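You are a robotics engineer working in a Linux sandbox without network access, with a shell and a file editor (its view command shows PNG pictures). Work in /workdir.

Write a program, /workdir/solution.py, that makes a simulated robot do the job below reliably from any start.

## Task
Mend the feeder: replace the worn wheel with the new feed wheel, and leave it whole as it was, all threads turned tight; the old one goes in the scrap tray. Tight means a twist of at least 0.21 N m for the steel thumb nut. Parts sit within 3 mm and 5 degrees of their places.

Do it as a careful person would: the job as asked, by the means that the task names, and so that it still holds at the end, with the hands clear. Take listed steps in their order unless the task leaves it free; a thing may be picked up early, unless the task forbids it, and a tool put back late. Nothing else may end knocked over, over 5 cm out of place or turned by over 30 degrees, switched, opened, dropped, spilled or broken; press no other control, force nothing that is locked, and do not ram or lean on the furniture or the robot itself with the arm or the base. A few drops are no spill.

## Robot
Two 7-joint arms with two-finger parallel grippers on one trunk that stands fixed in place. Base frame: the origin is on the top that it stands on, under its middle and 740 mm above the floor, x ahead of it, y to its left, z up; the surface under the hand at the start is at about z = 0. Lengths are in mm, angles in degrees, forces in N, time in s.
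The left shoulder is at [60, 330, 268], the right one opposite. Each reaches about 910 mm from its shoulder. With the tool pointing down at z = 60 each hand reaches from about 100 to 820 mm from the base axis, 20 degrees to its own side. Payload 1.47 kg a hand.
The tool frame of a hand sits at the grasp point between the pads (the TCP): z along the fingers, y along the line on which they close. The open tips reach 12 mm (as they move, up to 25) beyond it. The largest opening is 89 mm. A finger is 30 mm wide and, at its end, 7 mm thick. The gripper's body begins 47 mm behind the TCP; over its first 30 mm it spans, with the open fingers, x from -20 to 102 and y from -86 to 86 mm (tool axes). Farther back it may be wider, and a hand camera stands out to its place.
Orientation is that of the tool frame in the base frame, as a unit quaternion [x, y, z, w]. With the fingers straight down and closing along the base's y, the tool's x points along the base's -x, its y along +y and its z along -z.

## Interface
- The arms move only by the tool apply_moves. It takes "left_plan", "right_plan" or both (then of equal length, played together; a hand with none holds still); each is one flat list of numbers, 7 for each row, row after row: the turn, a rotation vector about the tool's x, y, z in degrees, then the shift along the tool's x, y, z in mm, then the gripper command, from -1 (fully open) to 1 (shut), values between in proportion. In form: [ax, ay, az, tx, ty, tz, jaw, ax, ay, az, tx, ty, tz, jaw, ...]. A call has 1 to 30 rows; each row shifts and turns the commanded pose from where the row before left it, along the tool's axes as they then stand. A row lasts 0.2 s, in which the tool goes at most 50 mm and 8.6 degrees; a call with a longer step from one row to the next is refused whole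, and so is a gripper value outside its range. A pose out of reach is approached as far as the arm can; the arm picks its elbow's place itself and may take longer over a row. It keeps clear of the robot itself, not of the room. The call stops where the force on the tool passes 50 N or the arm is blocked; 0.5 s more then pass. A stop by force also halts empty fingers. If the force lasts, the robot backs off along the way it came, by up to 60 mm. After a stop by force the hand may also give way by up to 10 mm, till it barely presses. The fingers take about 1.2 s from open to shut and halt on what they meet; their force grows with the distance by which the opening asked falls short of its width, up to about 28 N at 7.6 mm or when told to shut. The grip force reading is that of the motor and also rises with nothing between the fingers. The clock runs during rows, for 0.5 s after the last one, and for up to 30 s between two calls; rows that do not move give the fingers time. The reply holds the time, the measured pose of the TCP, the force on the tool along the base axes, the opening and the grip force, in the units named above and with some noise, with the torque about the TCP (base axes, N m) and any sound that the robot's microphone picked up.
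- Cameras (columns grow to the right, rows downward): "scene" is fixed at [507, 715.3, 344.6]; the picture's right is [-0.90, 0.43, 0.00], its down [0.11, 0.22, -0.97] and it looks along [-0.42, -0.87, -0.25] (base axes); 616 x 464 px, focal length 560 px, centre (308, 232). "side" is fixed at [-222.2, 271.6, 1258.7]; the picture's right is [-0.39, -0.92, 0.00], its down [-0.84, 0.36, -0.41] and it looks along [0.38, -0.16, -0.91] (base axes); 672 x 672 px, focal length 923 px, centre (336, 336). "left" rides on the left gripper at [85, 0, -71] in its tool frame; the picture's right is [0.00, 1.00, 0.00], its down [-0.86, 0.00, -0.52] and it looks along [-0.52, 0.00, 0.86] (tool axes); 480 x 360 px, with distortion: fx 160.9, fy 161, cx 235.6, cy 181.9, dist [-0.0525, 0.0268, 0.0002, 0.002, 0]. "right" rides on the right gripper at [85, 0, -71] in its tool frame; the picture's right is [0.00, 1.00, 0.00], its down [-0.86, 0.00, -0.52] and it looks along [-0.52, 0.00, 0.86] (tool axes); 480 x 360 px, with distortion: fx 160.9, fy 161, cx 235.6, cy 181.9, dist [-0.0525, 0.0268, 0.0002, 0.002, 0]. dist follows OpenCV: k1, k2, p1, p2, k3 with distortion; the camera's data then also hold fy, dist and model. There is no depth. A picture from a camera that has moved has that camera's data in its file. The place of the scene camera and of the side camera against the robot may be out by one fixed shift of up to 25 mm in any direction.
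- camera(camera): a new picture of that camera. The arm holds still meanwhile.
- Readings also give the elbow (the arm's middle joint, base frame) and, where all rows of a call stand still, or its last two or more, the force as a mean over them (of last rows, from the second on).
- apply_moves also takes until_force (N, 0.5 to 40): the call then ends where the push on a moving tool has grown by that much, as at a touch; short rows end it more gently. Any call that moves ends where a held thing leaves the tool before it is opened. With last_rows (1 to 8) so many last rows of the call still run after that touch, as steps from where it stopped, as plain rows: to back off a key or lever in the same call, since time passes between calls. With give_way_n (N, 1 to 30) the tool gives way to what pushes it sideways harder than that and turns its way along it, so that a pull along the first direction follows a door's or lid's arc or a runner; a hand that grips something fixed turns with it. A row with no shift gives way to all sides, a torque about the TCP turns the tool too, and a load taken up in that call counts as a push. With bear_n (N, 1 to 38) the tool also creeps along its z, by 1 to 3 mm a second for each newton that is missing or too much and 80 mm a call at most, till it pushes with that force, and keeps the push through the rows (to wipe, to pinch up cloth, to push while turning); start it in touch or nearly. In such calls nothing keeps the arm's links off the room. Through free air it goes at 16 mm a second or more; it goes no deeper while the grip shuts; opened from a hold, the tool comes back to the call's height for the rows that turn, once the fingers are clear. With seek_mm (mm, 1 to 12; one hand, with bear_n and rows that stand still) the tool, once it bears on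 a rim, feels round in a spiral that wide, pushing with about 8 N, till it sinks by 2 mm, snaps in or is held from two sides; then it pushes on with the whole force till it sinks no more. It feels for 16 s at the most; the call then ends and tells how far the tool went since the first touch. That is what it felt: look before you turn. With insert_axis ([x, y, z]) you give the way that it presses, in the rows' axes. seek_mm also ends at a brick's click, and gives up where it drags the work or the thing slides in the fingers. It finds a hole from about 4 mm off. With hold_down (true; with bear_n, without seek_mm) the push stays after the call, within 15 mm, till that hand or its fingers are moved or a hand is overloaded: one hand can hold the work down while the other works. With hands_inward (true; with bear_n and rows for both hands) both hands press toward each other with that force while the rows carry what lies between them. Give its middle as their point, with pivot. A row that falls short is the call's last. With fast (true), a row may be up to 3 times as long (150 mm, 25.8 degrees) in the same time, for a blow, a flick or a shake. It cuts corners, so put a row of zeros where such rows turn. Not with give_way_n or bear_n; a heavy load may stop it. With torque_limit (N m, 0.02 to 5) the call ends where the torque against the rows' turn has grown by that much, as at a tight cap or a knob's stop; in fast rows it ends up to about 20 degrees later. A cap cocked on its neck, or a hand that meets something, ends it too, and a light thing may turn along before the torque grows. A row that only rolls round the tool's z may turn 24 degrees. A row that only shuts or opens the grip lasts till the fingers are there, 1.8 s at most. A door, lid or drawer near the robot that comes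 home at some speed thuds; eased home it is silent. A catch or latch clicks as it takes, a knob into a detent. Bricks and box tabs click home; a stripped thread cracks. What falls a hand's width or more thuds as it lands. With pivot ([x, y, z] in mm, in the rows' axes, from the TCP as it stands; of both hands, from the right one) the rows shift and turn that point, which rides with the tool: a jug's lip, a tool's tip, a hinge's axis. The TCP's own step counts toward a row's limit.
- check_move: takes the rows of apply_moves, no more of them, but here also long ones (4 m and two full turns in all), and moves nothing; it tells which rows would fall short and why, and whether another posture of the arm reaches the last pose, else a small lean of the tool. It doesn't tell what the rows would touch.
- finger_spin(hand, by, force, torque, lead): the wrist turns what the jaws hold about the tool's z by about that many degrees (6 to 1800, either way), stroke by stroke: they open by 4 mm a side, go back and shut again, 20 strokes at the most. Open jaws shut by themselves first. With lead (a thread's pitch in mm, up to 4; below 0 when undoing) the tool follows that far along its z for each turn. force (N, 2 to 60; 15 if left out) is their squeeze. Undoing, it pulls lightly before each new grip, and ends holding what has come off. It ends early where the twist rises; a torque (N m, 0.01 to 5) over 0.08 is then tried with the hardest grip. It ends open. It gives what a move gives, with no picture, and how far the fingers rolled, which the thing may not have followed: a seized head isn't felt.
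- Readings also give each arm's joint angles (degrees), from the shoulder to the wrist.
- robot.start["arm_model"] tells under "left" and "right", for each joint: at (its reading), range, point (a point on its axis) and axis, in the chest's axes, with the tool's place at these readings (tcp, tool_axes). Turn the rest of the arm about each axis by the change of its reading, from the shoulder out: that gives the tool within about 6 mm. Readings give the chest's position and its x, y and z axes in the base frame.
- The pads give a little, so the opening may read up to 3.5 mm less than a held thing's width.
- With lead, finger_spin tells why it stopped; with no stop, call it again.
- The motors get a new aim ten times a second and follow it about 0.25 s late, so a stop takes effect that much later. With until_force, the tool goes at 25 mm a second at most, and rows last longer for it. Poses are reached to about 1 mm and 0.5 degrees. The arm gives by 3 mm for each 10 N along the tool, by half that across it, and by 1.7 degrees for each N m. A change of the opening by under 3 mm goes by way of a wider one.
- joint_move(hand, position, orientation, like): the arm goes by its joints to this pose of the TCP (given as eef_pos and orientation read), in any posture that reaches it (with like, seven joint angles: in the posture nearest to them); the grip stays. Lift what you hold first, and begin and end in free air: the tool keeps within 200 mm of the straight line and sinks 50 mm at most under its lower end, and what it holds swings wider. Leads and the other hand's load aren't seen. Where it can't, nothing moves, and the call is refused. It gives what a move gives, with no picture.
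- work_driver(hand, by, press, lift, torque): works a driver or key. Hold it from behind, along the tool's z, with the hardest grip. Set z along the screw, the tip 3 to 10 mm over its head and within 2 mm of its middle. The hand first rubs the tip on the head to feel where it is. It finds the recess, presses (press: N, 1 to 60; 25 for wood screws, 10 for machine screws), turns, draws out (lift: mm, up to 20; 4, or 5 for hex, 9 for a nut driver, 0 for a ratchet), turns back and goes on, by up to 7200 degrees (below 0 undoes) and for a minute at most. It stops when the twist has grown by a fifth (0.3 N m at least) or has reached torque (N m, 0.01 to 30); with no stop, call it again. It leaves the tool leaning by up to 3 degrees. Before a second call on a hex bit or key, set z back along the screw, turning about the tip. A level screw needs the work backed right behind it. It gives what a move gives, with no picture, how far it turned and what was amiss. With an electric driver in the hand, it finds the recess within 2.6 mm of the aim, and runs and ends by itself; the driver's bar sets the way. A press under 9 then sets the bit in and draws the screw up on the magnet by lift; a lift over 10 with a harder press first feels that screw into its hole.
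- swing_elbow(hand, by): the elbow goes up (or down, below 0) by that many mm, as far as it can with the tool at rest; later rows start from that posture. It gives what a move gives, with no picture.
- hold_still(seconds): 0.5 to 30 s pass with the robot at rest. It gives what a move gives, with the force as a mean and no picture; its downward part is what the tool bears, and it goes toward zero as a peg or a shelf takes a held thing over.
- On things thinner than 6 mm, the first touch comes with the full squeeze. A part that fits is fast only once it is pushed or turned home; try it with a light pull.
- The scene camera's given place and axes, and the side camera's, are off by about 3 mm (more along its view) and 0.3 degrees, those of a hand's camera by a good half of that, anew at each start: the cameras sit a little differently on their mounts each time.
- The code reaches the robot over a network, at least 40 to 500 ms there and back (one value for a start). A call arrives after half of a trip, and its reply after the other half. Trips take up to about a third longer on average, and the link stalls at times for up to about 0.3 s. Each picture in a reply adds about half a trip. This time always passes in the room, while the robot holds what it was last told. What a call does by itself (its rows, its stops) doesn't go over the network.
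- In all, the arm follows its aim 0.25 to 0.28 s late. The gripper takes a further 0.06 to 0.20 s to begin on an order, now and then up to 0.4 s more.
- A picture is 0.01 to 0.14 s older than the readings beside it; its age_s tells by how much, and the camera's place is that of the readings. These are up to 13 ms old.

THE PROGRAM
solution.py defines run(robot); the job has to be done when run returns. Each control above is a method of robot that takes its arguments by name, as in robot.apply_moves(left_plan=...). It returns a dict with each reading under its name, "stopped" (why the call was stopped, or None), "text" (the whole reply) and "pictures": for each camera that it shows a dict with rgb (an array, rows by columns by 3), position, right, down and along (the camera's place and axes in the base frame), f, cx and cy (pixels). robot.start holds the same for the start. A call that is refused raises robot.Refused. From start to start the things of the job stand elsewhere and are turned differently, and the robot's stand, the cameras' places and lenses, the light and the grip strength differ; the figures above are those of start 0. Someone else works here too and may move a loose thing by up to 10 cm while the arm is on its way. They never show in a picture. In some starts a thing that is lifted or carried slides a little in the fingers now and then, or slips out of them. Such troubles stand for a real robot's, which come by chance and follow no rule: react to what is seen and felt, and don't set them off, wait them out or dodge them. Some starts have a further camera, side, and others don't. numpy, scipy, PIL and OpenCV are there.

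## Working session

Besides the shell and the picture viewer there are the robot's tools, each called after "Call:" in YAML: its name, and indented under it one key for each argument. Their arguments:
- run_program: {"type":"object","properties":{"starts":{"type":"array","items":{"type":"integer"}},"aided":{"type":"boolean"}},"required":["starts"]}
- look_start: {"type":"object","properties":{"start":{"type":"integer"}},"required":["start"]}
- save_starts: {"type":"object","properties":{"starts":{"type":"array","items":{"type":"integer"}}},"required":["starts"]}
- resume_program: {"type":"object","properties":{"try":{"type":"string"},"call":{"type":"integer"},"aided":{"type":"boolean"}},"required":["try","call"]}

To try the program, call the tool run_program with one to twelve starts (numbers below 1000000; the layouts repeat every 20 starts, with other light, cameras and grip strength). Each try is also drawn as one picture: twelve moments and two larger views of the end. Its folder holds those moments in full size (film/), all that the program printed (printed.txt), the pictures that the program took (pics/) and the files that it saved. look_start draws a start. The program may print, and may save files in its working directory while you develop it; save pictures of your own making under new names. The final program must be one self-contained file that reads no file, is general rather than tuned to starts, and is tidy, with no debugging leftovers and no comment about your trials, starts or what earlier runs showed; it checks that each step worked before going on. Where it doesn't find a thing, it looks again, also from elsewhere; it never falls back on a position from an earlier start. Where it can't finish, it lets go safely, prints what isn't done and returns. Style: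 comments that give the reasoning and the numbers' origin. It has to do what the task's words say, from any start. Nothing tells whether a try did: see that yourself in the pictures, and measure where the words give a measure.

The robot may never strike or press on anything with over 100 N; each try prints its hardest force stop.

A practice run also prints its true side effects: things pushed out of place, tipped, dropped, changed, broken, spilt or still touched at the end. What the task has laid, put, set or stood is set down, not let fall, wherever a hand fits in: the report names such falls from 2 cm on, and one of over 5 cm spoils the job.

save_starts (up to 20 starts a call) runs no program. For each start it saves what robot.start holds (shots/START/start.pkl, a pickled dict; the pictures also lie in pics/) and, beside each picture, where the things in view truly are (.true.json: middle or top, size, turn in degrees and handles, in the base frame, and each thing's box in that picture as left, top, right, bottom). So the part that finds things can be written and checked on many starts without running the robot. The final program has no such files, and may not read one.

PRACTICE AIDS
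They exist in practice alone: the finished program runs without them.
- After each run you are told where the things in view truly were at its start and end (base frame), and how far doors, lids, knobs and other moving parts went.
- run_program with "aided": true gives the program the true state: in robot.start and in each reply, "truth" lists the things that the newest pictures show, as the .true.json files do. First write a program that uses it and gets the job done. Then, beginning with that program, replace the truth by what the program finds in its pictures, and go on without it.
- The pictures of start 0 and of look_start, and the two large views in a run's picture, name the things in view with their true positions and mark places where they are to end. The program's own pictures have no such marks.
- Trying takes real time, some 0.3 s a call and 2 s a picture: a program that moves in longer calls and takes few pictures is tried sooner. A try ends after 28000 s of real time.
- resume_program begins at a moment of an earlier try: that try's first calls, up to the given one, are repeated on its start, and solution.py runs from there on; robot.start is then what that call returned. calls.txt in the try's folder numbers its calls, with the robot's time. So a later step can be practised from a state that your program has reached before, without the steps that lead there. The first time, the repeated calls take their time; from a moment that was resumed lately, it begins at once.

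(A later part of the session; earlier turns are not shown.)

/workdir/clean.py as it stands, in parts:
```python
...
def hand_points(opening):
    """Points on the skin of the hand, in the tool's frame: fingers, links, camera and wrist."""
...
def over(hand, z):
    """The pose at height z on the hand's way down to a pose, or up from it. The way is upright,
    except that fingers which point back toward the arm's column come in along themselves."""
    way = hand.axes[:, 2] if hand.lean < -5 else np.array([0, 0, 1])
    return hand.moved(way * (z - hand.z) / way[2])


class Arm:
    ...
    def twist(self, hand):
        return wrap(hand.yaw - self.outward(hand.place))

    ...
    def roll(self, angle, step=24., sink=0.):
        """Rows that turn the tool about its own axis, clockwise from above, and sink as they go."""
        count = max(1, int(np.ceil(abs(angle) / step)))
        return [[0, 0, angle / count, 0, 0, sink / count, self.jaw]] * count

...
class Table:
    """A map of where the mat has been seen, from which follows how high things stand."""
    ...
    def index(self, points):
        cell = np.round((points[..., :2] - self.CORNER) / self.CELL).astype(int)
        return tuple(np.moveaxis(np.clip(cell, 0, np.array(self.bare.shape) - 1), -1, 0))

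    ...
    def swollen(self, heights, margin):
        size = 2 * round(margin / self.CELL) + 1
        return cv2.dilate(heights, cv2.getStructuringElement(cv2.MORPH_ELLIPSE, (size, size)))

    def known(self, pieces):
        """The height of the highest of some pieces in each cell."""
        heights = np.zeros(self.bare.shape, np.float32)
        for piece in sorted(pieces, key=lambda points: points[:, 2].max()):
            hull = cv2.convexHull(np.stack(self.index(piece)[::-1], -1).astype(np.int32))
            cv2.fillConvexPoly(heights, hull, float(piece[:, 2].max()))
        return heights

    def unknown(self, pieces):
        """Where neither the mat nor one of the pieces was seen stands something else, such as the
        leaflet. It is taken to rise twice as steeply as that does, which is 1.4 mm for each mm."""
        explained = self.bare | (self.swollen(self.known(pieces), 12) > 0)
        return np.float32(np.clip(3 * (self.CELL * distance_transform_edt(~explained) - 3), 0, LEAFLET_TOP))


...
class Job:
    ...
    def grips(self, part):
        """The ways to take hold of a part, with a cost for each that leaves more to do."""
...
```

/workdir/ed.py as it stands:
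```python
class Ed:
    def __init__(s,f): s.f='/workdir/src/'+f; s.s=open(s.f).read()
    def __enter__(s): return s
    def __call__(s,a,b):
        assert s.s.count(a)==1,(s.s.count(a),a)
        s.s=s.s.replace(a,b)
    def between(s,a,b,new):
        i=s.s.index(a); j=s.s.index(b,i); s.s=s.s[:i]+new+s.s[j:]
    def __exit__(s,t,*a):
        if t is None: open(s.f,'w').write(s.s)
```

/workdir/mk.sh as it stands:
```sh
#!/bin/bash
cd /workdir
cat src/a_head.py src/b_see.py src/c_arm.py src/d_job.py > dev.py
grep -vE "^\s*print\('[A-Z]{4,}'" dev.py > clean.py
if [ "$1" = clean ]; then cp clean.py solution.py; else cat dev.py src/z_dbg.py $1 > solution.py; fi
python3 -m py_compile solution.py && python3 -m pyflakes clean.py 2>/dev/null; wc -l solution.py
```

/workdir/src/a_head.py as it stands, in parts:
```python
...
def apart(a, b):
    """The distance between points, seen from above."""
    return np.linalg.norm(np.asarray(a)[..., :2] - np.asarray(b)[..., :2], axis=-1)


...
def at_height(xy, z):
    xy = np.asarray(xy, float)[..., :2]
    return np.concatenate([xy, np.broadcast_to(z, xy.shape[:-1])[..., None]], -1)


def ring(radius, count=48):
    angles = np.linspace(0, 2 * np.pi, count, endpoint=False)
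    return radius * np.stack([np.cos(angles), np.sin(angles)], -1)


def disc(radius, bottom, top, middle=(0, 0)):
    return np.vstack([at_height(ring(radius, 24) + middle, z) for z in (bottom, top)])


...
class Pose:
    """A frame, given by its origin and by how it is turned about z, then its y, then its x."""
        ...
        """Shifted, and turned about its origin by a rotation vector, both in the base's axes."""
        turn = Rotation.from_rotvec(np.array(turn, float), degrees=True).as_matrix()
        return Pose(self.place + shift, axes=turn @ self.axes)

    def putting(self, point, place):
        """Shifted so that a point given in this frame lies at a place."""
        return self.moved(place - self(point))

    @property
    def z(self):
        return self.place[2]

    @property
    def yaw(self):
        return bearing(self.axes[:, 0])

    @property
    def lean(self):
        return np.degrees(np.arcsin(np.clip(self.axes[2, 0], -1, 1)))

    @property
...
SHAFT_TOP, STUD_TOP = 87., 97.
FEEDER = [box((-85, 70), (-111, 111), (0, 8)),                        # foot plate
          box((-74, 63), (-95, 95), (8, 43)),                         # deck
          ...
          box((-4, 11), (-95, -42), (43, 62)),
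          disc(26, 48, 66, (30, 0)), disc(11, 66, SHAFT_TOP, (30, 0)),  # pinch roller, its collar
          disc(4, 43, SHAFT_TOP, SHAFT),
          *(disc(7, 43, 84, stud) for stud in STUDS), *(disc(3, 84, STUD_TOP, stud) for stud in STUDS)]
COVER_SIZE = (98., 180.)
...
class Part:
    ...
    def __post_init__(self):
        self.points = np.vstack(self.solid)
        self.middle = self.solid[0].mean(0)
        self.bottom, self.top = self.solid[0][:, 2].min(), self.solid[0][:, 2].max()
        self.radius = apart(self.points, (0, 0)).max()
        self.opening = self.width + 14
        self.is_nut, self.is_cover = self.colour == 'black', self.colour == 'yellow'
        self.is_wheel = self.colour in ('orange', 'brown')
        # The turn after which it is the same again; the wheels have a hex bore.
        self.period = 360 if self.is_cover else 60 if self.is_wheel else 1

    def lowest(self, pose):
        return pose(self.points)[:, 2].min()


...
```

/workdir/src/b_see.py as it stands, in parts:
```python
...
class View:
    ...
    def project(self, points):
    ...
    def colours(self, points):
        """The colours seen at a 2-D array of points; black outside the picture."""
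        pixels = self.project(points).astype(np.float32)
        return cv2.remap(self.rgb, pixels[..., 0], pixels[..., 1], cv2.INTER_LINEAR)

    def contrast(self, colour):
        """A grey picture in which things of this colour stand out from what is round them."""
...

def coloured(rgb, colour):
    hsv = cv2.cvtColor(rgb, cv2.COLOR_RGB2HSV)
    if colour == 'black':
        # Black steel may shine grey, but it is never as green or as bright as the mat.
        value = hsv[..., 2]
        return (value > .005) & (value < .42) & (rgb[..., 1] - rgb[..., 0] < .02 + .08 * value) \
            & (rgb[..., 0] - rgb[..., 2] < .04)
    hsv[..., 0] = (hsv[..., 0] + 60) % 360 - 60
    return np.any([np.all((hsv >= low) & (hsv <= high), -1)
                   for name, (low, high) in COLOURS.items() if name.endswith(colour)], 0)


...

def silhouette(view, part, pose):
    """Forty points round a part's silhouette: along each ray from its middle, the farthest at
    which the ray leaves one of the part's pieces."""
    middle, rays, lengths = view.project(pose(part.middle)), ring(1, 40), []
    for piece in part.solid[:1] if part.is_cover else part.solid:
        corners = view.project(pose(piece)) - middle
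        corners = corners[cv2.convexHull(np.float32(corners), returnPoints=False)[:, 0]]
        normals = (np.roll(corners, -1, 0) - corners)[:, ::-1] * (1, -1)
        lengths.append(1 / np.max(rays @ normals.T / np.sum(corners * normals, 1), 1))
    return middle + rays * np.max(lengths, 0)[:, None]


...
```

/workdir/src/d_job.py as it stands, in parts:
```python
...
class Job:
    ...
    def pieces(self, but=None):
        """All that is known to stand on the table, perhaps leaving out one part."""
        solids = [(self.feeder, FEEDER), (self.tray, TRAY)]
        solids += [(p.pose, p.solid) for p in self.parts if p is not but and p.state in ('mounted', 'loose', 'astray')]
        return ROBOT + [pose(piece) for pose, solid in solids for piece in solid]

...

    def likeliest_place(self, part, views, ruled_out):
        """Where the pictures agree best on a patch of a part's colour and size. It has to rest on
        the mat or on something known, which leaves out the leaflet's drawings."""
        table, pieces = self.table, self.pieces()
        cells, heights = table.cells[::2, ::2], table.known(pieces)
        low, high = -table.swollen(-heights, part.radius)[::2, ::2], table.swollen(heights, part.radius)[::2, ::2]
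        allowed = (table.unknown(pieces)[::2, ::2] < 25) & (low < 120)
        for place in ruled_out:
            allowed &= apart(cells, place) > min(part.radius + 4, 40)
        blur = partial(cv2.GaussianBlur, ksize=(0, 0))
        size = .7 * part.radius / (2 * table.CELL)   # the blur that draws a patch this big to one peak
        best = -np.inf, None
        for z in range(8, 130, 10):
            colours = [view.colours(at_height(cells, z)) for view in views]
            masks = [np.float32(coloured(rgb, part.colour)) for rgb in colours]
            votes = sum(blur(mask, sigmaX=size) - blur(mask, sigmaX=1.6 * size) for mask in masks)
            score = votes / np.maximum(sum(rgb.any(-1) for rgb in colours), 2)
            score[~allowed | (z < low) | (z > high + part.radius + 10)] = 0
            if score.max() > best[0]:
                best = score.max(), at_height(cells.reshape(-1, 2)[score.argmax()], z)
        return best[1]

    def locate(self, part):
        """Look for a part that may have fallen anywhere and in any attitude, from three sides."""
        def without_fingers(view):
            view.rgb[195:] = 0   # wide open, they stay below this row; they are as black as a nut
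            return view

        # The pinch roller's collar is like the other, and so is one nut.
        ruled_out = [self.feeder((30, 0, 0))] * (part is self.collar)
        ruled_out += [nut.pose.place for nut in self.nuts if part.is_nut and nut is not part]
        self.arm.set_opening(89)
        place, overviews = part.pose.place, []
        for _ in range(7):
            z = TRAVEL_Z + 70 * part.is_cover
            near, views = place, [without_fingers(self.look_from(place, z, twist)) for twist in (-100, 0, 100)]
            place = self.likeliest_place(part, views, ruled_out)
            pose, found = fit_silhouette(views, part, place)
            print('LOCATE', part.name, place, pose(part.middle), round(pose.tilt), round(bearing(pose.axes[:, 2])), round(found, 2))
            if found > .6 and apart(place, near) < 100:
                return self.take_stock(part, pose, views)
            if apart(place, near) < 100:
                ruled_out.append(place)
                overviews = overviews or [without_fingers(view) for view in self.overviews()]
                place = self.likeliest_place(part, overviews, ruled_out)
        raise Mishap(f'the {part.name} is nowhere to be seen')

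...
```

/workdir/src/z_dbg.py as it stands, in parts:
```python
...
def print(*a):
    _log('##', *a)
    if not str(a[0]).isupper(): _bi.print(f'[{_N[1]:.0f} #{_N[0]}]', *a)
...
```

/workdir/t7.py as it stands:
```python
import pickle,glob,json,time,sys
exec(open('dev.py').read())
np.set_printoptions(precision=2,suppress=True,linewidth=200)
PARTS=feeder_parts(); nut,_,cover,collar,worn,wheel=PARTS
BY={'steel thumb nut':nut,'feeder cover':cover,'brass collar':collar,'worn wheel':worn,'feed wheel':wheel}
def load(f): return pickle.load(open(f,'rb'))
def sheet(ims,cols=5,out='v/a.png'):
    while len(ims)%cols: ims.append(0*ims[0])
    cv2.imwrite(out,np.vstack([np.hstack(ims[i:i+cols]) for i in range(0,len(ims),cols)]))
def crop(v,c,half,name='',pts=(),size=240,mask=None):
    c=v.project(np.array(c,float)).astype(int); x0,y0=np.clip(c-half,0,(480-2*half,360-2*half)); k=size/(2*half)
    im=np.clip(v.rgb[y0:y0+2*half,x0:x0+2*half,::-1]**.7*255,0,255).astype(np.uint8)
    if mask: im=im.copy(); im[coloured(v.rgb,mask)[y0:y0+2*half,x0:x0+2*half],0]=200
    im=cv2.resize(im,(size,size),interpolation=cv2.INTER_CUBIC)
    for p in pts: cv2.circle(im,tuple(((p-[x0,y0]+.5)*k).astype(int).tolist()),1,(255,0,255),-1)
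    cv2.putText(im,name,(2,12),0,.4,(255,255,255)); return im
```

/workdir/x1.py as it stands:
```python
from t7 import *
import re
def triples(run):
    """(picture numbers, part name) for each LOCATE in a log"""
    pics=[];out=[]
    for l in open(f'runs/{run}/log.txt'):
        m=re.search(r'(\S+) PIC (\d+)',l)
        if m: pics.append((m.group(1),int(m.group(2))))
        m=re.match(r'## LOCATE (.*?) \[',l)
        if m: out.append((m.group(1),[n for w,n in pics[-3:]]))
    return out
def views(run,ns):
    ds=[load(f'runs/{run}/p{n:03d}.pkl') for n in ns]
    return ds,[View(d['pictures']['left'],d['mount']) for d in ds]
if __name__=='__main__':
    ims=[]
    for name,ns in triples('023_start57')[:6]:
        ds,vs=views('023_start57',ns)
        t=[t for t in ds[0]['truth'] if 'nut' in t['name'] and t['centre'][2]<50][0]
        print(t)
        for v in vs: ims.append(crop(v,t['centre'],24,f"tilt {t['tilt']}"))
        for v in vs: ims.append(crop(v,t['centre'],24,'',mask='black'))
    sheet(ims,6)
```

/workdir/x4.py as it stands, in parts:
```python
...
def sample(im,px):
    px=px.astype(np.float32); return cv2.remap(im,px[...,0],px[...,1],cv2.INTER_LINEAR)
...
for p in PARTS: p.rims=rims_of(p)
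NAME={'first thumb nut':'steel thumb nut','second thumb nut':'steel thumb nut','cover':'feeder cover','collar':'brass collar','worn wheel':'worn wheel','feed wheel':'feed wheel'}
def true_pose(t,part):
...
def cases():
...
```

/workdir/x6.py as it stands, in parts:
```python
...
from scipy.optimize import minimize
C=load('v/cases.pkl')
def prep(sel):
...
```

```bash
cd /workdir; cat > e20.py <<'E'
from ed import Ed
with Ed('b_see.py') as e:
    i=e.s.index('def silhouette(view')
    e.s=e.s[:i]+'''class Search:
    """The search for a part that may lie anyhow, in pictures from several sides.

    A guess is a row of the part's middle, yaw, pitch and roll. Its score is the share of its
    silhouette that runs along an edge with the part's colour inside; about 0.8 if it is right.
    """

    def __init__(self, part, views, look_alikes):
        self.part, self.views, self.masks = part, views, []
        self.random = np.random.default_rng()
        for view in views:
            mask = np.float32(coloured(view.rgb, part.colour))
            mask[195:, :190] = mask[195:, 285:] = 0   # the wide open fingers
            for points in look_alikes:
                cv2.fillConvexPoly(mask, cv2.convexHull(np.int32(view.project(points).round())), 0)
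            self.masks.append(cv2.GaussianBlur(mask, (0, 0), .7))
        if part.is_cover:
            corners = np.array([(1, -1), (1, 1), (-1, 1), (-1, -1)]) * COVER_SIZE / 2
            sides = np.linspace(corners, np.roll(corners, -1, 0), 9, axis=1).reshape(-1, 2)
            rims, normals = [at_height(sides, z) for z in (part.bottom, part.top)], np.repeat(ring(1, 4), 9, 0)
        else:
            # Their edges are rounded, so they look a little smaller than they are.
            rims, normals = part.points.reshape(-1, 24, 3), ring(1, 24)
            rims = rims - at_height(.4 * normals, 0) + np.sign(part.middle - rims) * (0, 0, 1.2)
        self.rims, self.normals = np.array(rims) - part.middle, at_height(normals, 0)

    def slopes(self, view, blur):
        """For each pixel the direction in which the part's colour falls off, of length 1 on an edge."""
        slope = -np.dstack(np.gradient(cv2.GaussianBlur(view.contrast(self.part.colour), (0, 0), blur))[::-1])
        size = 2 * int(2 * blur) + 3
        steepest = cv2.dilate(np.linalg.norm(slope, axis=-1), np.ones((size, size)))
        return slope / (steepest + .004 / blur)[..., None]   # the added slope is that of the grain

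    def silhouettes(self, view, middles, axes):
        """In each direction round the part's axis, the pixel of the rim that stands out farthest."""
        to_camera = (view.place - middles)[:, None] @ axes - self.rims[0]
        outward = self.normals * np.abs(to_camera[..., 2:])
        outward[..., 2] = -np.sign(to_camera[..., 2]) * np.sum(to_camera * self.normals, -1)
        farthest = np.einsum('gnk,rnk->gnr', outward, self.rims).argmax(-1)
        points = self.rims[farthest, np.arange(len(self.normals))]
        return view.project(middles[:, None] + points @ axes.transpose(0, 2, 1))

    def scores(self, guesses, slopes):
        axes, scores = Rotation.from_euler('ZYX', guesses[:, 3:], degrees=True).as_matrix(), []
        for view, slope, mask in zip(self.views, slopes, self.masks):
            corners = self.silhouettes(view, guesses[:, :3], axes)
            sides = corners - np.roll(corners, 1, 1)
            edge, normals = corners - sides / 2, sides[..., ::-1] * (1, -1)
            radii = edge - edge.mean(1, keepdims=True)
            normals *= np.sign(np.sum(normals * radii, (1, 2), keepdims=True))
            fits = np.maximum(np.sum(sample(slope, edge) * normals, -1), 0) * sample(mask, edge - .25 * radii)
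            scores.append(fits.sum(1) / (np.linalg.norm(sides, axis=-1).sum(1) + 1e-6))
        return np.sort(scores, 0)[-3:].mean(0)   # in the other pictures it may be hidden

    def climb(self, guesses, free=1):
        """Better the best guesses by small steps at random, in ever sharper pictures. Returns the
        score and pose of the very best. free: 1 for each column that may change."""
        radius = self.part.radius
        coarse = max(1, radius / 26)
        for keep, blur, step in ((200, 2.5 * coarse, 4 * coarse), (50, 2, 3), (20, .8, 1), (10, .8, .4)):
            slopes = [self.slopes(view, blur) for view in self.views]
            guesses = guesses[np.argsort(-self.scores(guesses, slopes))[:keep]]
            for _ in range(8):
                shape = len(guesses), 1000 // keep
                steps = self.random.normal(0, step, (*shape, 6)) * np.linspace(0, 1, shape[1])[:, None]
                tried = guesses[:, None] + steps * np.repeat((1, 120 / radius), 3) * free
                scores = self.scores(tried.reshape(-1, 6), slopes).reshape(shape)
                guesses = tried[np.arange(len(tried)), scores.argmax(1)]
        best = guesses[scores.max(1).argmax()]
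        return scores.max(), Pose((0, 0, 0), *best[3:]).putting(self.part.middle, best[:3])

    def anyhow(self, places, count=4000):
        """The best pose in any attitude, starting from those places at which its colour shows."""
        spread = .3 * self.part.radius
        votes = sum(sample(cv2.GaussianBlur(mask, (0, 0), spread), view.project(places))
                    for view, mask in zip(self.views, self.masks)).ravel().astype(float) ** 4 + 1e-12
        middles = self.random.choice(places.reshape(-1, 3), count, p=votes / votes.sum())
        widest = (180, 35, 35) if self.part.is_cover else (180, 180, 0)
        return self.climb(np.c_[middles, self.random.uniform(-1, 1, (count, 3)) * widest])

    def resting(self, near, floor, pitch):
        """The best pose near a point among those that rest on a level floor with this pitch."""
        part, pose = self.part, Pose((0, 0, 0), 0, pitch)
        z = floor + pose(part.middle)[2] - part.lowest(pose)
        return self.climb(np.array([(*near[:2], z, yaw, pitch, 0) for yaw in range(0, 360, 15)]), (1, 1, 0, 1, 0, 0))
'''
    e('''        pixels = self.project(points).astype(np.float32)
        return cv2.remap(self.rgb, pixels[..., 0], pixels[..., 1], cv2.INTER_LINEAR)
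''','''        return sample(self.rgb, self.project(points))
''')
    e('''def coloured(rgb''','''def sample(picture, pixels):
    return cv2.remap(picture, np.float32(pixels), None, cv2.INTER_LINEAR)


def coloured(rgb''')
    e("cv2.remap(picture, np.float32(pixels), None,","cv2.remap(picture, np.ascontiguousarray(pixels, np.float32), None,")
with Ed('a_head.py') as e:
    e('''        self.period = 360''','''        self.period = 360''')
    e('''
    def lowest(self''','''        # The pitches at which it can rest on a level floor; at 50 a nut leans on head and neck.
        self.rests = (0,) if self.is_cover else (0, 50, 90, 180) if self.is_nut else (0, 90)

    def lowest(self''')
    e('''          disc(26, 48, 66, (30, 0)), disc(11, 66, SHAFT_TOP, (30, 0)),  # pinch roller, its collar
''','''          disc(26, 48, 66, (30, 0)), ROLLER_COLLAR,                     # pinch roller
''')
    e('''FEEDER = [box''','''ROLLER_COLLAR = disc(11, 66, SHAFT_TOP, (30, 0))
FEEDER = [box''')
with Ed('d_job.py') as e:
    e.between('    def likeliest_place','    def locate','''    def likeliest_pose(self, part, views, ruled_out):
        """The score and pose with which a fallen part fits some pictures best."""
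        table, pieces = self.table, self.pieces()
        look_alikes = [other.pose(other.points) for other in self.parts if other.radius == part.radius and other.placed]
        look_alikes += [self.feeder(ROLLER_COLLAR), *ruled_out]
        if part.is_nut:
            look_alikes.append(self.cover.pose(self.cover.solid[1]))
        search = Search(part, views, look_alikes)
        # It rests on the mat or on something known, which leaves out the leaflet's drawings.
        heights, size = table.known(pieces), min(part.radius, 30)
        low, high = -table.swollen(-heights, size), table.swollen(heights, size)
        cells = np.flatnonzero((table.unknown(pieces) < 4 * size) & (low < 120))[::3]
        zs = np.linspace(low.flat[cells] + 5, np.minimum(high.flat[cells], 120) + size, 8).ravel()
        places = at_height(np.tile(table.cells.reshape(-1, 2)[cells], (8, 1)), zs)
        score, pose = search.anyhow(np.resize(places, (len(places) // 1000 + 1, 1000, 3)))
        # Seen from above, a slight tilt hardly shows. So unless a pose that leans on something fits
        # clearly better, the part is taken to rest on a level floor.
        middle = pose(part.middle)
        floors = [z for z in np.unique(heights[apart(table.cells, middle) < size]) if abs(part.lowest(pose) - z) < 10]
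        fits = [search.resting(middle, floor, pitch) for floor, pitch in product(floors, part.rests)]
        print('SEARCH', round(score, 2), round(pose.tilt), [(round(s, 2), round(p.tilt), round(part.lowest(p))) for s, p in fits])
        return max([(score - .08, pose), *fits], key=lambda fit: fit[0])

''')
    e("if p is not but and p.state in ('mounted', 'loose', 'astray')]","if p is not but and p.placed]")
with Ed('a_head.py') as e:
    e('''    def lowest(self''','''    @property
    def placed(self):
        return self.state in ('mounted', 'loose', 'astray')

    def lowest(self''')
E
python3 e20.py; ./mk.sh; cat > x5.py <<'E'
from x1 import *
import x1,builtins
C=load('v/cases.pkl'); sel=sys.argv[1] if len(sys.argv)>1 else ''
def setup(run,ns,name):
    ds,vs=views(run,ns); d=ds[0]
    job=Job.__new__(Job); job.parts=PARTS; job.table=Table(); job.table.bare=load(f'runs/{run}/end.pkl')['bare']
    *job.nuts,job.cover,job.collar,job.worn,job.wheel=PARTS
    P=lambda q: q and Pose(q[0],axes=q[1])
    job.feeder,job.tray=P(d['feeder']),P(d['tray'])
    for p,(s,q) in zip(PARTS,d['parts']): p.state,p.pose=s,P(q)
    return job,vs,next(p for p in PARTS if p.name==name),d
import t7
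LOG=[]
t7.print=lambda *a: LOG.append(' '.join(map(str,a[1:])).replace('np.float32','').replace('np.float64',''))
if __name__=='__main__':
  for run,name,ns,t,key in C:
    if sel not in name: continue
    job,vs,part,d=setup(run,ns,name); t0=time.time()
    s,pose=job.likeliest_pose(part,vs,[])
    c=pose((0,0,part.points[:,2].max()/2))
    print(run[2:3],run[-2:],name[-6:],ns[0],'' if key[3] else 'far',t and np.array(t['centre']).astype(int),t and t['tilt'],'|','%.2f'%s,'t%.0f'%pose.tilt,t and (c-t['centre']).round(1) if t else c.round(),'%.0fs'%(time.time()-t0),LOG[-1],flush=True)
E
(python3 x5.py nut > v/nut.txt &  python3 x5.py collar > v/collar.txt; wait); cat v/nut.txt v/collar.txt
```

```text
1472 solution.py
2 61 mb nut 6  [307 222  97] 0 | 0.65 t0 [-0.1  0.8 -1. ] 4s 0.68 166 [((0.65), 0, 88), ((0.43), 50, 88), ((0.42), 90, 88), ((0.3), 180, 88)]
2 61 mb nut 15 far [307 222  97] 0 | 0.28 t105 [ -27.6 -146.1  -49. ] 2s 0.36 105 []
2 61 mb nut 87  [276 129  97] 1 | 0.72 t0 [ 0.  0. -1.] 5s 0.73 179 [((0.72), 0, 88), ((0.47), 50, 88), ((0.46), 90, 88), ((0.3), 180, 88)]
2 61 mb nut 102  [307 222  96] 1 | 0.58 t0 [0.3 0.5 0. ] 5s 0.61 6 [((0.58), 0, 88), ((0.35), 50, 88), ((0.35), 90, 88), ((0.31), 180, 88)]
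2 62 mb nut 6  [214 133 100] 50 | 0.33 t69 [ 77.9 -19.5 -62.1] 1s 0.41 69 []
2 62 mb nut 42 far [214 133 100] 50 | 0.24 t76 [-456.5  256.6 -111.6] 1s 0.32 76 []
2 62 mb nut 78  [215 133  99] 51 | 0.57 t90 [-70.7 185.2 -85. ] 4s 0.63 99 [((0.51), 0, 0), ((0.49), 50, 0), ((0.57), 90, 0), ((0.43), 180, 0)]
2 62 mb nut 81  [143 317  13] 90 | 0.52 t90 [-0.1  0.1  1. ] 5s 0.55 92 [((0.37), 0, 0), ((0.4), 50, 0), ((0.52), 90, 0), ((0.29), 180, 0)]
2 64 mb nut 6 far [159 -95   8] 180 | 0.45 t180 [0.9 0.5 0. ] 4s 0.45 178 [((0.41), 0, 0), ((0.35), 50, 0), ((0.36), 90, 0), ((0.45), 180, 0)]
2 64 mb nut 69  [296  86  97] 1 | 0.71 t0 [ 0.8  0.1 -1. ] 5s 0.73 6 [((0.71), 0, 88), ((0.49), 50, 88), ((0.45), 90, 88), ((0.31), 180, 88)]
2 64 mb nut 78  [159 -95   8] 180 | 0.78 t180 [ 0.6  0.2 -0. ] 3s 0.79 174 [((0.47), 0, 0), ((0.5), 50, 0), ((0.45), 90, 0), ((0.78), 180, 0)]
2 64 mb nut 81  [281 281   8] 180 | 0.78 t180 [ 1.  -0.3  0. ] 4s 0.79 176 [((0.48), 0, 0), ((0.53), 50, 0), ((0.46), 90, 0), ((0.78), 180, 0)]
2 64 mb nut 84  [346 292   8] 180 | 0.79 t180 [ 0.3 -0.1  0. ] 4s 0.8 176 [((0.47), 0, 0), ((0.48), 50, 0), ((0.41), 90, 0), ((0.79), 180, 0)]
2 64 mb nut 87  [291 285   8] 180 | 0.79 t180 [0.8 0.4 0. ] 5s 0.8 4 [((0.46), 0, 0), ((0.52), 50, 0), ((0.46), 90, 0), ((0.79), 180, 0)]
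2 68 mb nut 6  [312 -57  11] 50 | 0.67 t50 [-0.6  0.1  1. ] 5s 0.69 47 [((0.54), 0, 0), ((0.67), 50, 0), ((0.45), 90, 0), ((0.5), 180, 0)]
2 68 mb nut 9  [199  94   8] 0 | 0.78 t0 [-0.7 -0.2  0. ] 4s 0.8 166 [((0.78), 0, 0), ((0.59), 50, 0), ((0.51), 90, 0), ((0.6), 180, 0)]
2 68 mb nut 12  [337 247  11] 50 | 0.66 t50 [-0.3 -0.2  1. ] 4s 0.72 48 [((0.61), 0, 0), ((0.66), 50, 0), ((0.53), 90, 0), ((0.49), 180, 0)]
2 68 mb nut 15  [186  98   8] 0 | 0.77 t0 [-0.4 -1.   0. ] 4s 0.79 6 [((0.77), 0, 0), ((0.57), 50, 0), ((0.45), 90, 0), ((0.61), 180, 0)]
2 68 mb nut 18  [350 248  13] 90 | 0.55 t90 [-0.6 -0.9  1. ] 4s 0.57 93 [((0.37), 0, 0), ((0.45), 50, 0), ((0.55), 90, 0), ((0.3), 180, 0)]
2 68 mb nut 21 far [350 248  13] 90 | 0.53 t90 [ 0.9 -1.7  1. ] 4s 0.61 158 [((0.53), 0, 0), ((0.48), 50, 0), ((0.53), 90, 0), ((0.36), 180, 0)]
2 68 mb nut 81  [470 150   8] 0 | 0.66 t0 [-0.3 -0.8  0. ] 5s 0.67 177 [((0.66), 0, 0), ((0.53), 50, 0), ((0.49), 90, 0), ((0.48), 180, 0)]
3 57 mb nut 6  [344 318  11] 50 | 0.68 t46 [ 0.2  0.7 -2.7] 4s 0.76 46 [((0.63), 0, 0), ((0.67), 50, 0), ((0.53), 90, 0), ((0.54), 180, 0)]
3 57 mb nut 9  [353 291   8] 0 | 0.72 t0 [0. 0. 0.] 4s 0.75 3 [((0.72), 0, 0), ((0.57), 50, 0), ((0.47), 90, 0), ((0.6), 180, 0)]
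3 57 mb nut 12  [350 291  11] 50 | 0.67 t47 [ 0.2  0.2 -2.6] 4s 0.75 47 [((0.66), 0, 0), ((0.66), 50, 0), ((0.58), 90, 0), ((0.54), 180, 0)]
3 57 mb nut 15  [352 288   8] 0 | 0.72 t0 [-0.5 -0.1  0. ] 5s 0.75 167 [((0.72), 0, 0), ((0.56), 50, 0), ((0.46), 90, 0), ((0.63), 180, 0)]
3 57 mb nut 18  [354 281   8] 0 | 0.67 t0 [-0.   0.1  0. ] 5s 0.7 4 [((0.67), 0, 0), ((0.51), 50, 0), ((0.44), 90, 0), ((0.58), 180, 0)]
3 57 mb nut 27  [348 289  11] 50 | 0.69 t47 [-0.3  0.1 -2.6] 5s 0.77 47 [((0.61), 0, 0), ((0.68), 50, 0), ((0.55), 90, 0), ((0.54), 180, 0)]
3 57 mb nut 30  [348 290   8] 0 | 0.71 t0 [ 0.3 -0.4  0. ] 4s 0.76 171 [((0.71), 0, 0), ((0.56), 50, 0), ((0.47), 90, 0), ((0.64), 180, 0)]
3 57 mb nut 33  [410 280   8] 0 | 0.71 t0 [-0.3 -0.5  0. ] 4s 0.75 14 [((0.71), 0, 0), ((0.54), 50, 0), ((0.48), 90, 0), ((0.58), 180, 0)]
3 57 mb nut 39  [348 289   8] 0 | 0.71 t0 [ 0.5 -0.1  0. ] 5s 0.75 5 [((0.71), 0, 0), ((0.58), 50, 0), ((0.47), 90, 0), ((0.62), 180, 0)]
3 57 mb nut 42  [344 286   8] 0 | 0.72 t0 [0.2 0.4 0. ] 4s 0.74 170 [((0.72), 0, 0), ((0.56), 50, 0), ((0.47), 90, 0), ((0.62), 180, 0)]
3 57 mb nut 45  [344 287   8] 0 | 0.72 t0 [-0.3 -0.3  0. ] 5s 0.74 9 [((0.72), 0, 0), ((0.58), 50, 0), ((0.48), 90, 0), ((0.6), 180, 0)]
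3 57 mb nut 48  [351 292  13] 90 | 0.62 t90 [-0.4  0.7  1. ] 4s 0.66 94 [((0.44), 0, 0), ((0.53), 50, 0), ((0.62), 90, 0), ((0.34), 180, 0)]
3 57 mb nut 51  [358 296   8] 0 | 0.74 t0 [ 0.1 -0.1  0. ] 4s 0.76 175 [((0.74), 0, 0), ((0.58), 50, 0), ((0.5), 90, 0), ((0.61), 180, 0)]
3 57 mb nut 60  [353 277  11] 50 | 0.70 t50 [0.1 0.1 1. ] 4s 0.77 43 [((0.67), 0, 0), ((0.7), 50, 0), ((0.55), 90, 0), ((0.6), 180, 0)]
3 57 mb nut 66  [357 280   8] 0 | 0.67 t0 [-0.3  0.4  0. ] 4s 0.68 9 [((0.67), 0, 0), ((0.51), 50, 0), ((0.46), 90, 0), ((0.55), 180, 0)]
1 46 collar 9  [255 147  54] 90 | 0.64 t90 [ 0.2 -0.3  0. ] 3s 0.67 86 [((0.52), 0, 43), ((0.64), 90, 43)]
2 61 collar 179 far [304 460  10] 90 | 0.53 t90 [ 2.1 -0.1  1. ] 3s 0.55 76 [((0.48), 0, 0), ((0.53), 90, 0)]
2 61 collar 182  [304 460  10] 90 | 0.76 t90 [0.9 0.7 1. ] 3s 0.78 88 [((0.64), 0, 0), ((0.76), 90, 0)]
2 61 collar 185  [307 337   9] 0 | 0.63 t0 [ 0.4  1.7 -0.5] 3s 0.63 9 [((0.63), 0, 0), ((0.47), 90, 0)]
2 61 collar 188  [310 338  10] 90 | 0.77 t90 [0.5 0.4 1. ] 3s 0.79 98 [((0.72), 0, 0), ((0.77), 90, 0)]
2 61 collar 191  [306 341   9] 0 | 0.62 t0 [ 0.4  1.2 -0.5] 3s 0.64 8 [((0.62), 0, 0), ((0.48), 90, 0)]
2 61 collar 200  [311 330  10] 90 | 0.78 t90 [0.5 0.4 1. ] 3s 0.8 84 [((0.72), 0, 0), ((0.78), 90, 0)]
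2 61 collar 203  [304 341   9] 0 | 0.63 t0 [ 0.4  1.3 -0.5] 3s 0.64 8 [((0.63), 0, 0), ((0.5), 90, 0)]
2 61 collar 206  [302 337  10] 90 | 0.79 t90 [ 0.7 -0.1  1. ] 3s 0.81 86 [((0.74), 0, 0), ((0.79), 90, 0)]
2 61 collar 212  [275 393   9] 0 | 0.78 t0 [-0.2  1.  -0.5] 3s 0.8 11 [((0.78), 0, 0), ((0.68), 90, 0)]
2 61 collar 217  [326 138  54] 90 | 0.69 t90 [-0.1  0.6  0. ] 3s 0.7 92 [((0.54), 0, 43), ((0.69), 90, 43)]
2 62 collar 159 far None None | 0.36 t81 [153. 210.  81.] 1s 0.44 81 []
2 62 collar 162  [170 130  75] 0 | 0.40 t90 [ 48.7  88.5 -21. ] 3s 0.43 43 [((0.31), 0, 43), ((0.4), 90, 43)]
2 64 collar 129  [195  91   9] 180 | 0.56 t0 [-1.  -0.1 -0.5] 3s 0.63 163 [((0.56), 0, 0), ((0.54), 90, 0)]
2 68 collar 112 far [347 -77  10] 90 | 0.49 t90 [0.  0.9 1. ] 3s 0.52 99 [((0.39), 0, 0), ((0.49), 90, 0)]
2 68 collar 115  [347 -77  10] 90 | 0.76 t90 [-0.  -0.4  1. ] 3s 0.78 86 [((0.68), 0, 0), ((0.76), 90, 0)]
2 68 collar 118  [179  96   9] 180 | 0.79 t0 [-0.4 -0.1 -0.5] 3s 0.83 7 [((0.79), 0, 0), ((0.65), 90, 0)]
2 68 collar 123  [320  80  75] 180 | 0.66 t5 [-0.2 -0.6  4.1] 3s 0.74 5 [((0.64), 0, 66), ((0.53), 90, 66)]
2 68 collar 129  [199  94   9] 180 | 0.78 t0 [-0.1  0.1 -0.5] 3s 0.82 5 [((0.78), 0, 0), ((0.65), 90, 0)]
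2 68 collar 132  [179 100  10] 90 | 0.79 t90 [-1.1 -1.2  1. ] 3s 0.79 90 [((0.63), 0, 0), ((0.79), 90, 0)]
2 68 collar 135  [200  92   9] 180 | 0.79 t0 [-0.7  0.2 -0.5] 3s 0.82 173 [((0.79), 0, 0), ((0.66), 90, 0)]
2 68 collar 138  [365 -87  10] 90 | 0.78 t90 [-0.2 -1.1  1. ] 3s 0.8 84 [((0.72), 0, 0), ((0.78), 90, 0)]
2 68 collar 141  [202 110   9] 180 | 0.80 t0 [-0.7 -0.2 -0.5] 3s 0.84 177 [((0.8), 0, 0), ((0.66), 90, 0)]
2 68 collar 144  [364 -86  10] 90 | 0.79 t90 [-0.3 -0.   1. ] 3s 0.81 96 [((0.74), 0, 0), ((0.79), 90, 0)]
```

```bash
cd /workdir; python3 - <<'E'
from ed import Ed
with Ed('b_see.py') as e:
    e('''        z = floor + pose(part.middle)[2] - part.lowest(pose)
''','''        z = floor + pose(part.middle)[2] - part.lowest(pose) - 1.2 * np.sin(np.radians(pitch))   # on a rounded edge
''')
E
./mk.sh; (python3 x5.py wheel > v/nut.txt &  python3 x5.py cover > v/collar.txt; wait); cat v/nut.txt v/collar.txt
```

```text
1472 solution.py
1 43  wheel 10  [263 517   9] 0 | 0.75 t0 [-1.5  0.2  0. ] 3s 0.77 172 [((0.75), 0, 0), ((0.27), 90, -1)]
1 53  wheel 10  [ 305 -127    9] 0 | 0.70 t0 [ 0.6 -0.5  0. ] 3s 0.72 2 [((0.7), 0, 0), ((0.26), 90, -1)]
1 53  wheel 13  [ 260 -143    9] 0 | 0.67 t0 [ 0.1 -0.   0. ] 3s 0.71 11 [((0.67), 0, 0), ((0.28), 90, -1)]
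2 61  wheel 220  [271 179  72] 7 | 0.68 t176 [ 0.5  0.3 -0.1] 3s 0.76 176 [((0.59), 0, 66), ((0.2), 90, 65)]
2 61  wheel 226  [251 160  70] 90 | 0.55 t90 [ 0.2  0.9 -2.2] 3s 0.57 83 [((0.2), 0, 43), ((0.55), 90, 42)]
2 61  wheel 247  [318 356   9] 180 | 0.73 t0 [0.3 0.1 0. ] 3s 0.75 6 [((0.73), 0, 0), ((0.26), 90, -1)]
2 61  wheel 252  [122 141   9] 180 | 0.76 t0 [0.2 0.3 0. ] 3s 0.77 176 [((0.76), 0, 0), ((0.38), 90, -1)]
2 61  wheel 257  [294  58  13] 10 | 0.70 t0 [ 1.  -0.2  4. ] 4s 0.77 152 [((0.53), 0, 0), ((0.37), 90, -1), ((0.7), 0, 8), ((0.33), 90, 7)]
2 61  wheel 260  [291   3   9] 0 | 0.78 t0 [0.5 0.2 0. ] 3s 0.83 163 [((0.78), 0, 0), ((0.32), 90, -1)]
2 61  wheel 265  [271 180  72] 5 | 0.64 t4 [0.1 0.5 0.7] 1s 0.72 4 []
2 62  wheel 213  [170 130  57] 0 | 0.02 t126 [221.3  13.1   2.6] 2s 0.1 126 []
2 62  wheel 219 far [170 130  57] 0 | 0.02 t76 [ 139.4 -111.9  -47.7] 2s 0.1 76 []
2 62  wheel 261  [ 81 138   9] 180 | 0.77 t0 [-0.8 -0.9  0. ] 3s 0.82 159 [((0.77), 0, 0), ((0.36), 90, -1)]
2 64  wheel 132  [192 141  13] 171 | 0.52 t147 [-0.2 -0.2  7.7] 5s 0.6 147 [((0.41), 0, 0), ((0.29), 90, -1), ((0.51), 0, 8), ((0.25), 90, 7)]
2 64  wheel 137  [314  88  74] 3 | 0.78 t0 [ 0.5 -0.5  1. ] 5s 0.78 2 [((0.58), 0, 62), ((0.34), 90, 61), ((0.78), 0, 66), ((0.33), 90, 65)]
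2 64  wheel 140  [365 306   9] 0 | 0.75 t0 [ 0.  -0.7  0. ] 3s 0.83 14 [((0.75), 0, 0), ((0.33), 90, -1)]
2 68  wheel 147  [323  53  70] 90 | 0.59 t90 [-0.7 -0.  -2.2] 3s 0.63 92 [((0.17), 0, 43), ((0.59), 90, 42)]
2 68  wheel 188  [239 142  12] 172 | 0.58 t30 [-2.2 -0.2  8.3] 5s 0.66 30 [((0.5), 0, 0), ((0.36), 90, -1), ((0.51), 0, 8), ((0.29), 90, 7)]
3 46  wheel 18  [332 -84   9] 0 | 0.78 t0 [ 0.  -0.7  0. ] 3s 0.82 161 [((0.78), 0, 0), ((0.33), 90, -1)]
3 56  wheel 10  [320 180  57] 0 | 0.46 t176 [-0.5 -0.5  1.4] 3s 0.54 176 [((0.33), 0, 43), ((0.24), 90, 42)]
3 56  wheel 25 far [320 180  57] 0 | -0.03 t87 [-122.3 -112.9  -58.4] 1s 0.05 87 []
2 61 cover 168  [295 184 104] 6 | 0.75 t6 [ 0.4  0.2 -0.1] 4s 0.83 6 [((0.57), 0, 83), ((0.59), 0, 87)]
2 61 cover 171  [285 406  14] 0 | 0.89 t0 [ 0.5 -0.2 -0.5] 3s 0.89 1 [((0.89), 0, 0)]
2 61 cover 176  [168 228  17] 4 | 0.71 t0 [ 0.4  0.5 -3.5] 3s 0.77 12 [((0.71), 0, 0)]
2 62 cover 153  [193 130  97] 1 | 0.81 t0 [-0.1 -1.2 -0.5] 4s 0.81 1 [((0.81), 0, 83), ((0.7), 0, 87)]
2 64 cover 90  [286 113  97] 24 | 0.82 t25 [ 0.3 -0.3 -0.1] 2s 0.9 25 []
2 64 cover 93  [386 379  14] 0 | 0.92 t0 [ 0.6  0.1 -0.5] 3s 0.92 0 [((0.92), 0, 0)]
2 64 cover 96  [382 380  14] 0 | 0.92 t0 [-0.2  0.2 -0.5] 3s 0.92 1 [((0.92), 0, 0)]
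2 64 cover 99  [374 379  14] 0 | 0.92 t0 [ 0.3 -0.1 -0.5] 3s 0.92 0 [((0.92), 0, 0)]
2 64 cover 111  [379 380  14] 0 | 0.92 t0 [ 0.5 -0.1 -0.5] 3s 0.92 0 [((0.92), 0, 0)]
2 64 cover 114  [374 381  14] 0 | 0.92 t0 [ 0.7 -0.6 -0.5] 3s 0.92 2 [((0.92), 0, 0)]
2 64 cover 117  [381 379  14] 0 | 0.92 t0 [ 0.6  0.7 -0.5] 3s 0.92 1 [((0.92), 0, 0)]
2 68 cover 84  [419 -63  34] 27 | 0.81 t27 [-0.3 -0.7 -0.1] 4s 0.89 27 [((0.39), 0, 0), ((0.38), 0, 8)]
2 68 cover 90  [477 472  14] 0 | 0.91 t0 [-1.1 -0.9 -0.5] 3s 0.91 0 [((0.91), 0, 0)]
2 68 cover 95  [460 -87  17] 3 | 0.67 t0 [-0.7 -0.9 -3.5] 3s 0.75 6 [((0.67), 0, 0)]
2 68 cover 101  [274 335  14] 0 | 0.92 t0 [-0.6 -0.6 -0.5] 3s 0.92 1 [((0.92), 0, 0)]
2 68 cover 106  [336 102  96] 18 | 0.77 t18 [-0.  -0.2 -0.2] 4s 0.85 18 [((0.41), 0, 62), ((0.43), 0, 66)]
2 68 cover 109  [473 472  14] 0 | 0.91 t0 [-0.6 -1.1 -0.5] 3s 0.91 1 [((0.91), 0, 0)]
3 49 cover 21  [257 455  14] 0 | 0.91 t0 [-1.3 -1.7 -0.5] 3s 0.91 1 [((0.91), 0, 0)]
```

```bash
cd /workdir; cat > x7.py <<'E'
from x5 import *
def room_table(job,part,options,opening=None):
    table=job.table; hand=hand_points(opening or part.opening)
    K=table.known(job.pieces(part)); U=table.unknown(job.pieces())
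    out=[]
    maps={m:(table.swollen(K,m),table.swollen(U,m)) for m in (0,2.5,5,12)}
    for cost,pose in options:
        pts=np.vstack([over(pose,pose.z+up)(hand) for up in ((0,20,50) if pose.lean<-5 else (0,))]); c=table.index(pts)
        r={m:(int((pts[:,2]<k[c]+1).sum()),int((pts[:,2]<u[c]+1).sum())) for m,(k,u) in maps.items()}
        out.append((cost,pose,r))
    return out,K,U
if __name__=='__main__':
    job,vs,part,d=setup('023_start53',[12],'feed wheel')
    job.arm=Arm.__new__(Arm); job.arm.shoulder=np.array([60.,330.])
    job.worn.state='lost'
    print(part.state,part.pose.place,part.pose.yaw)
    out,K,U=room_table(job,part,job.grips(part))
    for cost,pose,r in out:
        if sum(r[0])<25: print('%.1f'%cost,'yaw %.0f tw %.0f lean %.0f'%(pose.yaw,job.arm.twist(pose),pose.lean),r)
    im=np.dstack([K,U,job.table.bare*80]).astype(np.uint8)[::-1,::-1]
    cv2.imwrite('v/a.png',cv2.resize(im,None,fx=2,fy=2,interpolation=cv2.INTER_NEAREST))
E
python3 x7.py; grep -n "pick_up" runs/023_start46/log.txt | head -14 | cut -c1-200; python3 - <<'E'
import pickle,glob
for s in range(20):
    try: st=pickle.load(open(f'/workdir/shots/{s}/start.pkl','rb'))
    except Exception as e: print(s,e); continue
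    import json
    T={}
    for f in glob.glob(f'/workdir/shots/{s}/pics/*.true.json'):
        j=json.load(open(f)); j=j if isinstance(j,list) else j.get('things',j)
        for t in j:
            if 'centre' in t: T[t['name']]=[int(v) for v in t['centre'][:2]]
    print(s,T.get('feeder cover'),T.get('feed wheel'),T.get('scrap tray'),T.get('leaflet'))
E
```

```text
loose [ 60.61 237.36   0.  ] 3.6154806613922124
14.0 yaw -131 tw -42 lean -30 {0: (19, 0), 2.5: (30, 0), 5: (47, 0), 12: (89, 0)}
0.0 yaw -116 tw -27 lean 0 {0: (10, 0), 2.5: (21, 0), 5: (29, 0), 12: (83, 0)}
11.0 yaw -116 tw -28 lean -15 {0: (15, 0), 2.5: (16, 0), 5: (24, 0), 12: (79, 0)}
14.0 yaw -116 tw -27 lean -30 {0: (3, 0), 2.5: (6, 0), 5: (12, 0), 12: (52, 0)}
8.0 yaw -101 tw -12 lean 0 {0: (10, 0), 2.5: (12, 0), 5: (18, 0), 12: (78, 0)}
11.0 yaw -101 tw -12 lean -15 {0: (0, 0), 2.5: (2, 0), 5: (8, 0), 12: (59, 0)}
14.0 yaw -101 tw -12 lean -30 {0: (7, 0), 2.5: (7, 0), 5: (7, 0), 12: (40, 0)}
8.0 yaw -86 tw 3 lean 0 {0: (10, 0), 2.5: (12, 0), 5: (18, 0), 12: (59, 0)}
11.0 yaw -86 tw 3 lean -15 {0: (0, 0), 2.5: (0, 0), 5: (3, 0), 12: (44, 0)}
14.0 yaw -86 tw 3 lean -30 {0: (1, 0), 2.5: (3, 0), 5: (7, 0), 12: (31, 0)}
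8.0 yaw -71 tw 18 lean 0 {0: (10, 0), 2.5: (13, 0), 5: (19, 0), 12: (56, 0)}
11.0 yaw -71 tw 19 lean -15 {0: (7, 0), 2.5: (7, 0), 5: (15, 0), 12: (44, 0)}
14.0 yaw -71 tw 18 lean -30 {0: (3, 0), 2.5: (6, 0), 5: (8, 0), 12: (54, 0)}
0.0 yaw -56 tw 33 lean 0 {0: (20, 0), 2.5: (27, 0), 5: (34, 0), 12: (79, 0)}
11.0 yaw -56 tw 34 lean -15 {0: (21, 0), 2.5: (23, 0), 5: (34, 0), 12: (94, 0)}
195:201 put_on>fetch>pick_up>choose>reaches CHK : row 7, 8 (row 7: the arm would meet the robot's body; short by 9.0 mm and 0.0 degr
196:202 put_on>fetch>pick_up>choose>reaches CHK : row 7 (row 7: the arm would meet the robot's body; short by 3.0 mm and 0.0 degrees
197:203 put_on>fetch>pick_up>choose>reaches CHK : row 7, 8 (row 7: the arm would meet the robot's body; short by 14.0 mm and 0.0 deg
198:204 put_on>fetch>pick_up>choose>reaches CHK : row 7, 8 (row 7: the arm would meet the robot's body; short by 9.0 mm and 0.0 degr
199:205 put_on>fetch>pick_up>choose>reaches CHK : row 7, 8 (row 7: the arm would meet the robot's body; short by 6.0 mm and 0.0 degr
200:206 put_on>fetch>pick_up>choose>reaches CHK : row 7, 8 (row 7: the arm would meet the robot's body; short by 9.0 mm and 1.0 degr
201:207 put_on>fetch>pick_up>choose>reaches CHK : row 7, 8 (row 7: the arm would meet the robot's body; short by 13.0 mm and 1.0 deg
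202:208 put_on>fetch>pick_up>choose>reaches CHK : row 7, 8 (row 7: the arm would meet the robot's body; short by 9.0 mm and 1.0 degr
203:209 put_on>fetch>pick_up>choose>reaches CHK : row 8 (row 8: the arm would meet the robot's body; short by 5.0 mm and 0.0 degrees
204:210 put_on>fetch>pick_up>choose>reaches CHK : row 7 (row 7: the arm would meet the robot's body; short by 5.0 mm and 0.0 degrees
205:212 [385.9] put_on>fetch>pick_up>travel>move [87.6, 134.0, 171.9] h-81.4 tl [-4.5 28.2] F [0.4, -0.7, -0.3] Tz 0.03 w 66.4 g 0.1  
206:213 put_on>fetch>pick_up>still_there>look PIC 13 [(' cover', 332, 408, 14, 16, 0), (' wheel', 77, 218, 9, -60, 0), ('collar', 273, 180, 75, -90, 0), ('mb nut', 321, 19, 8, -72, 0), ('mb nut', 244,
207:214 [388.0] put_on>fetch>pick_up>move [82.4, 189.0, 80.7] h-81.4 tl [-4.5 28.4] F [0.5, 0.0, -0.2] Tz -0.01 w 66.4 g 0.1  
208:215 put_on>fetch>pick_up>still_there>look PIC 14 [(' cover', 332, 408, 14, 16, 0), (' wheel', 77, 218, 9, -60, 0), ('mb nut', 321, 19, 8, -72, 0), ('mb nut', 244, 20, 8, -22, 0), (' wheel', 179, -
0 [193, 130] [303, 8] [258, -168] [493, 121]
1 [293, 180] [161, 31] [401, -95] [539, 251]
2 [193, 130] [151, -26] None [456, 86]
3 [143, 130] [136, -68] [178, -239] None
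4 [293, 130] [134, 77] [271, -101] [525, 117]
5 [293, 130] [155, 8] [321, -140] [553, 225]
6 [243, 180] [77, 218] [180, -135] [524, 127]
7 [293, 80] [141, 39] [356, -127] [533, 129]
8 [343, 80] [183, 1] [178, -112] [595, 55]
9 [293, 230] [238, 79] None [535, 146]
10 [293, 180] [282, -15] None [533, 237]
11 [343, 80] [116, -38] [325, -136] [596, -81]
12 [243, 180] [236, -18] [253, -194] [562, 158]
13 [193, 130] [58, 237] None [425, 129]
14 [293, 230] [395, 3] [250, -53] [531, 273]
15 [293, 130] [324, -79] [189, -177] [519, 61]
16 [343, 180] [190, 53] [296, -136] [583, 133]
17 [343, 130] [173, 125] [148, -72] [613, 191]
18 [343, 180] [326, 12] None [576, 100]
19 [243, 180] [162, -11] [263, -133] [493, 49]
```

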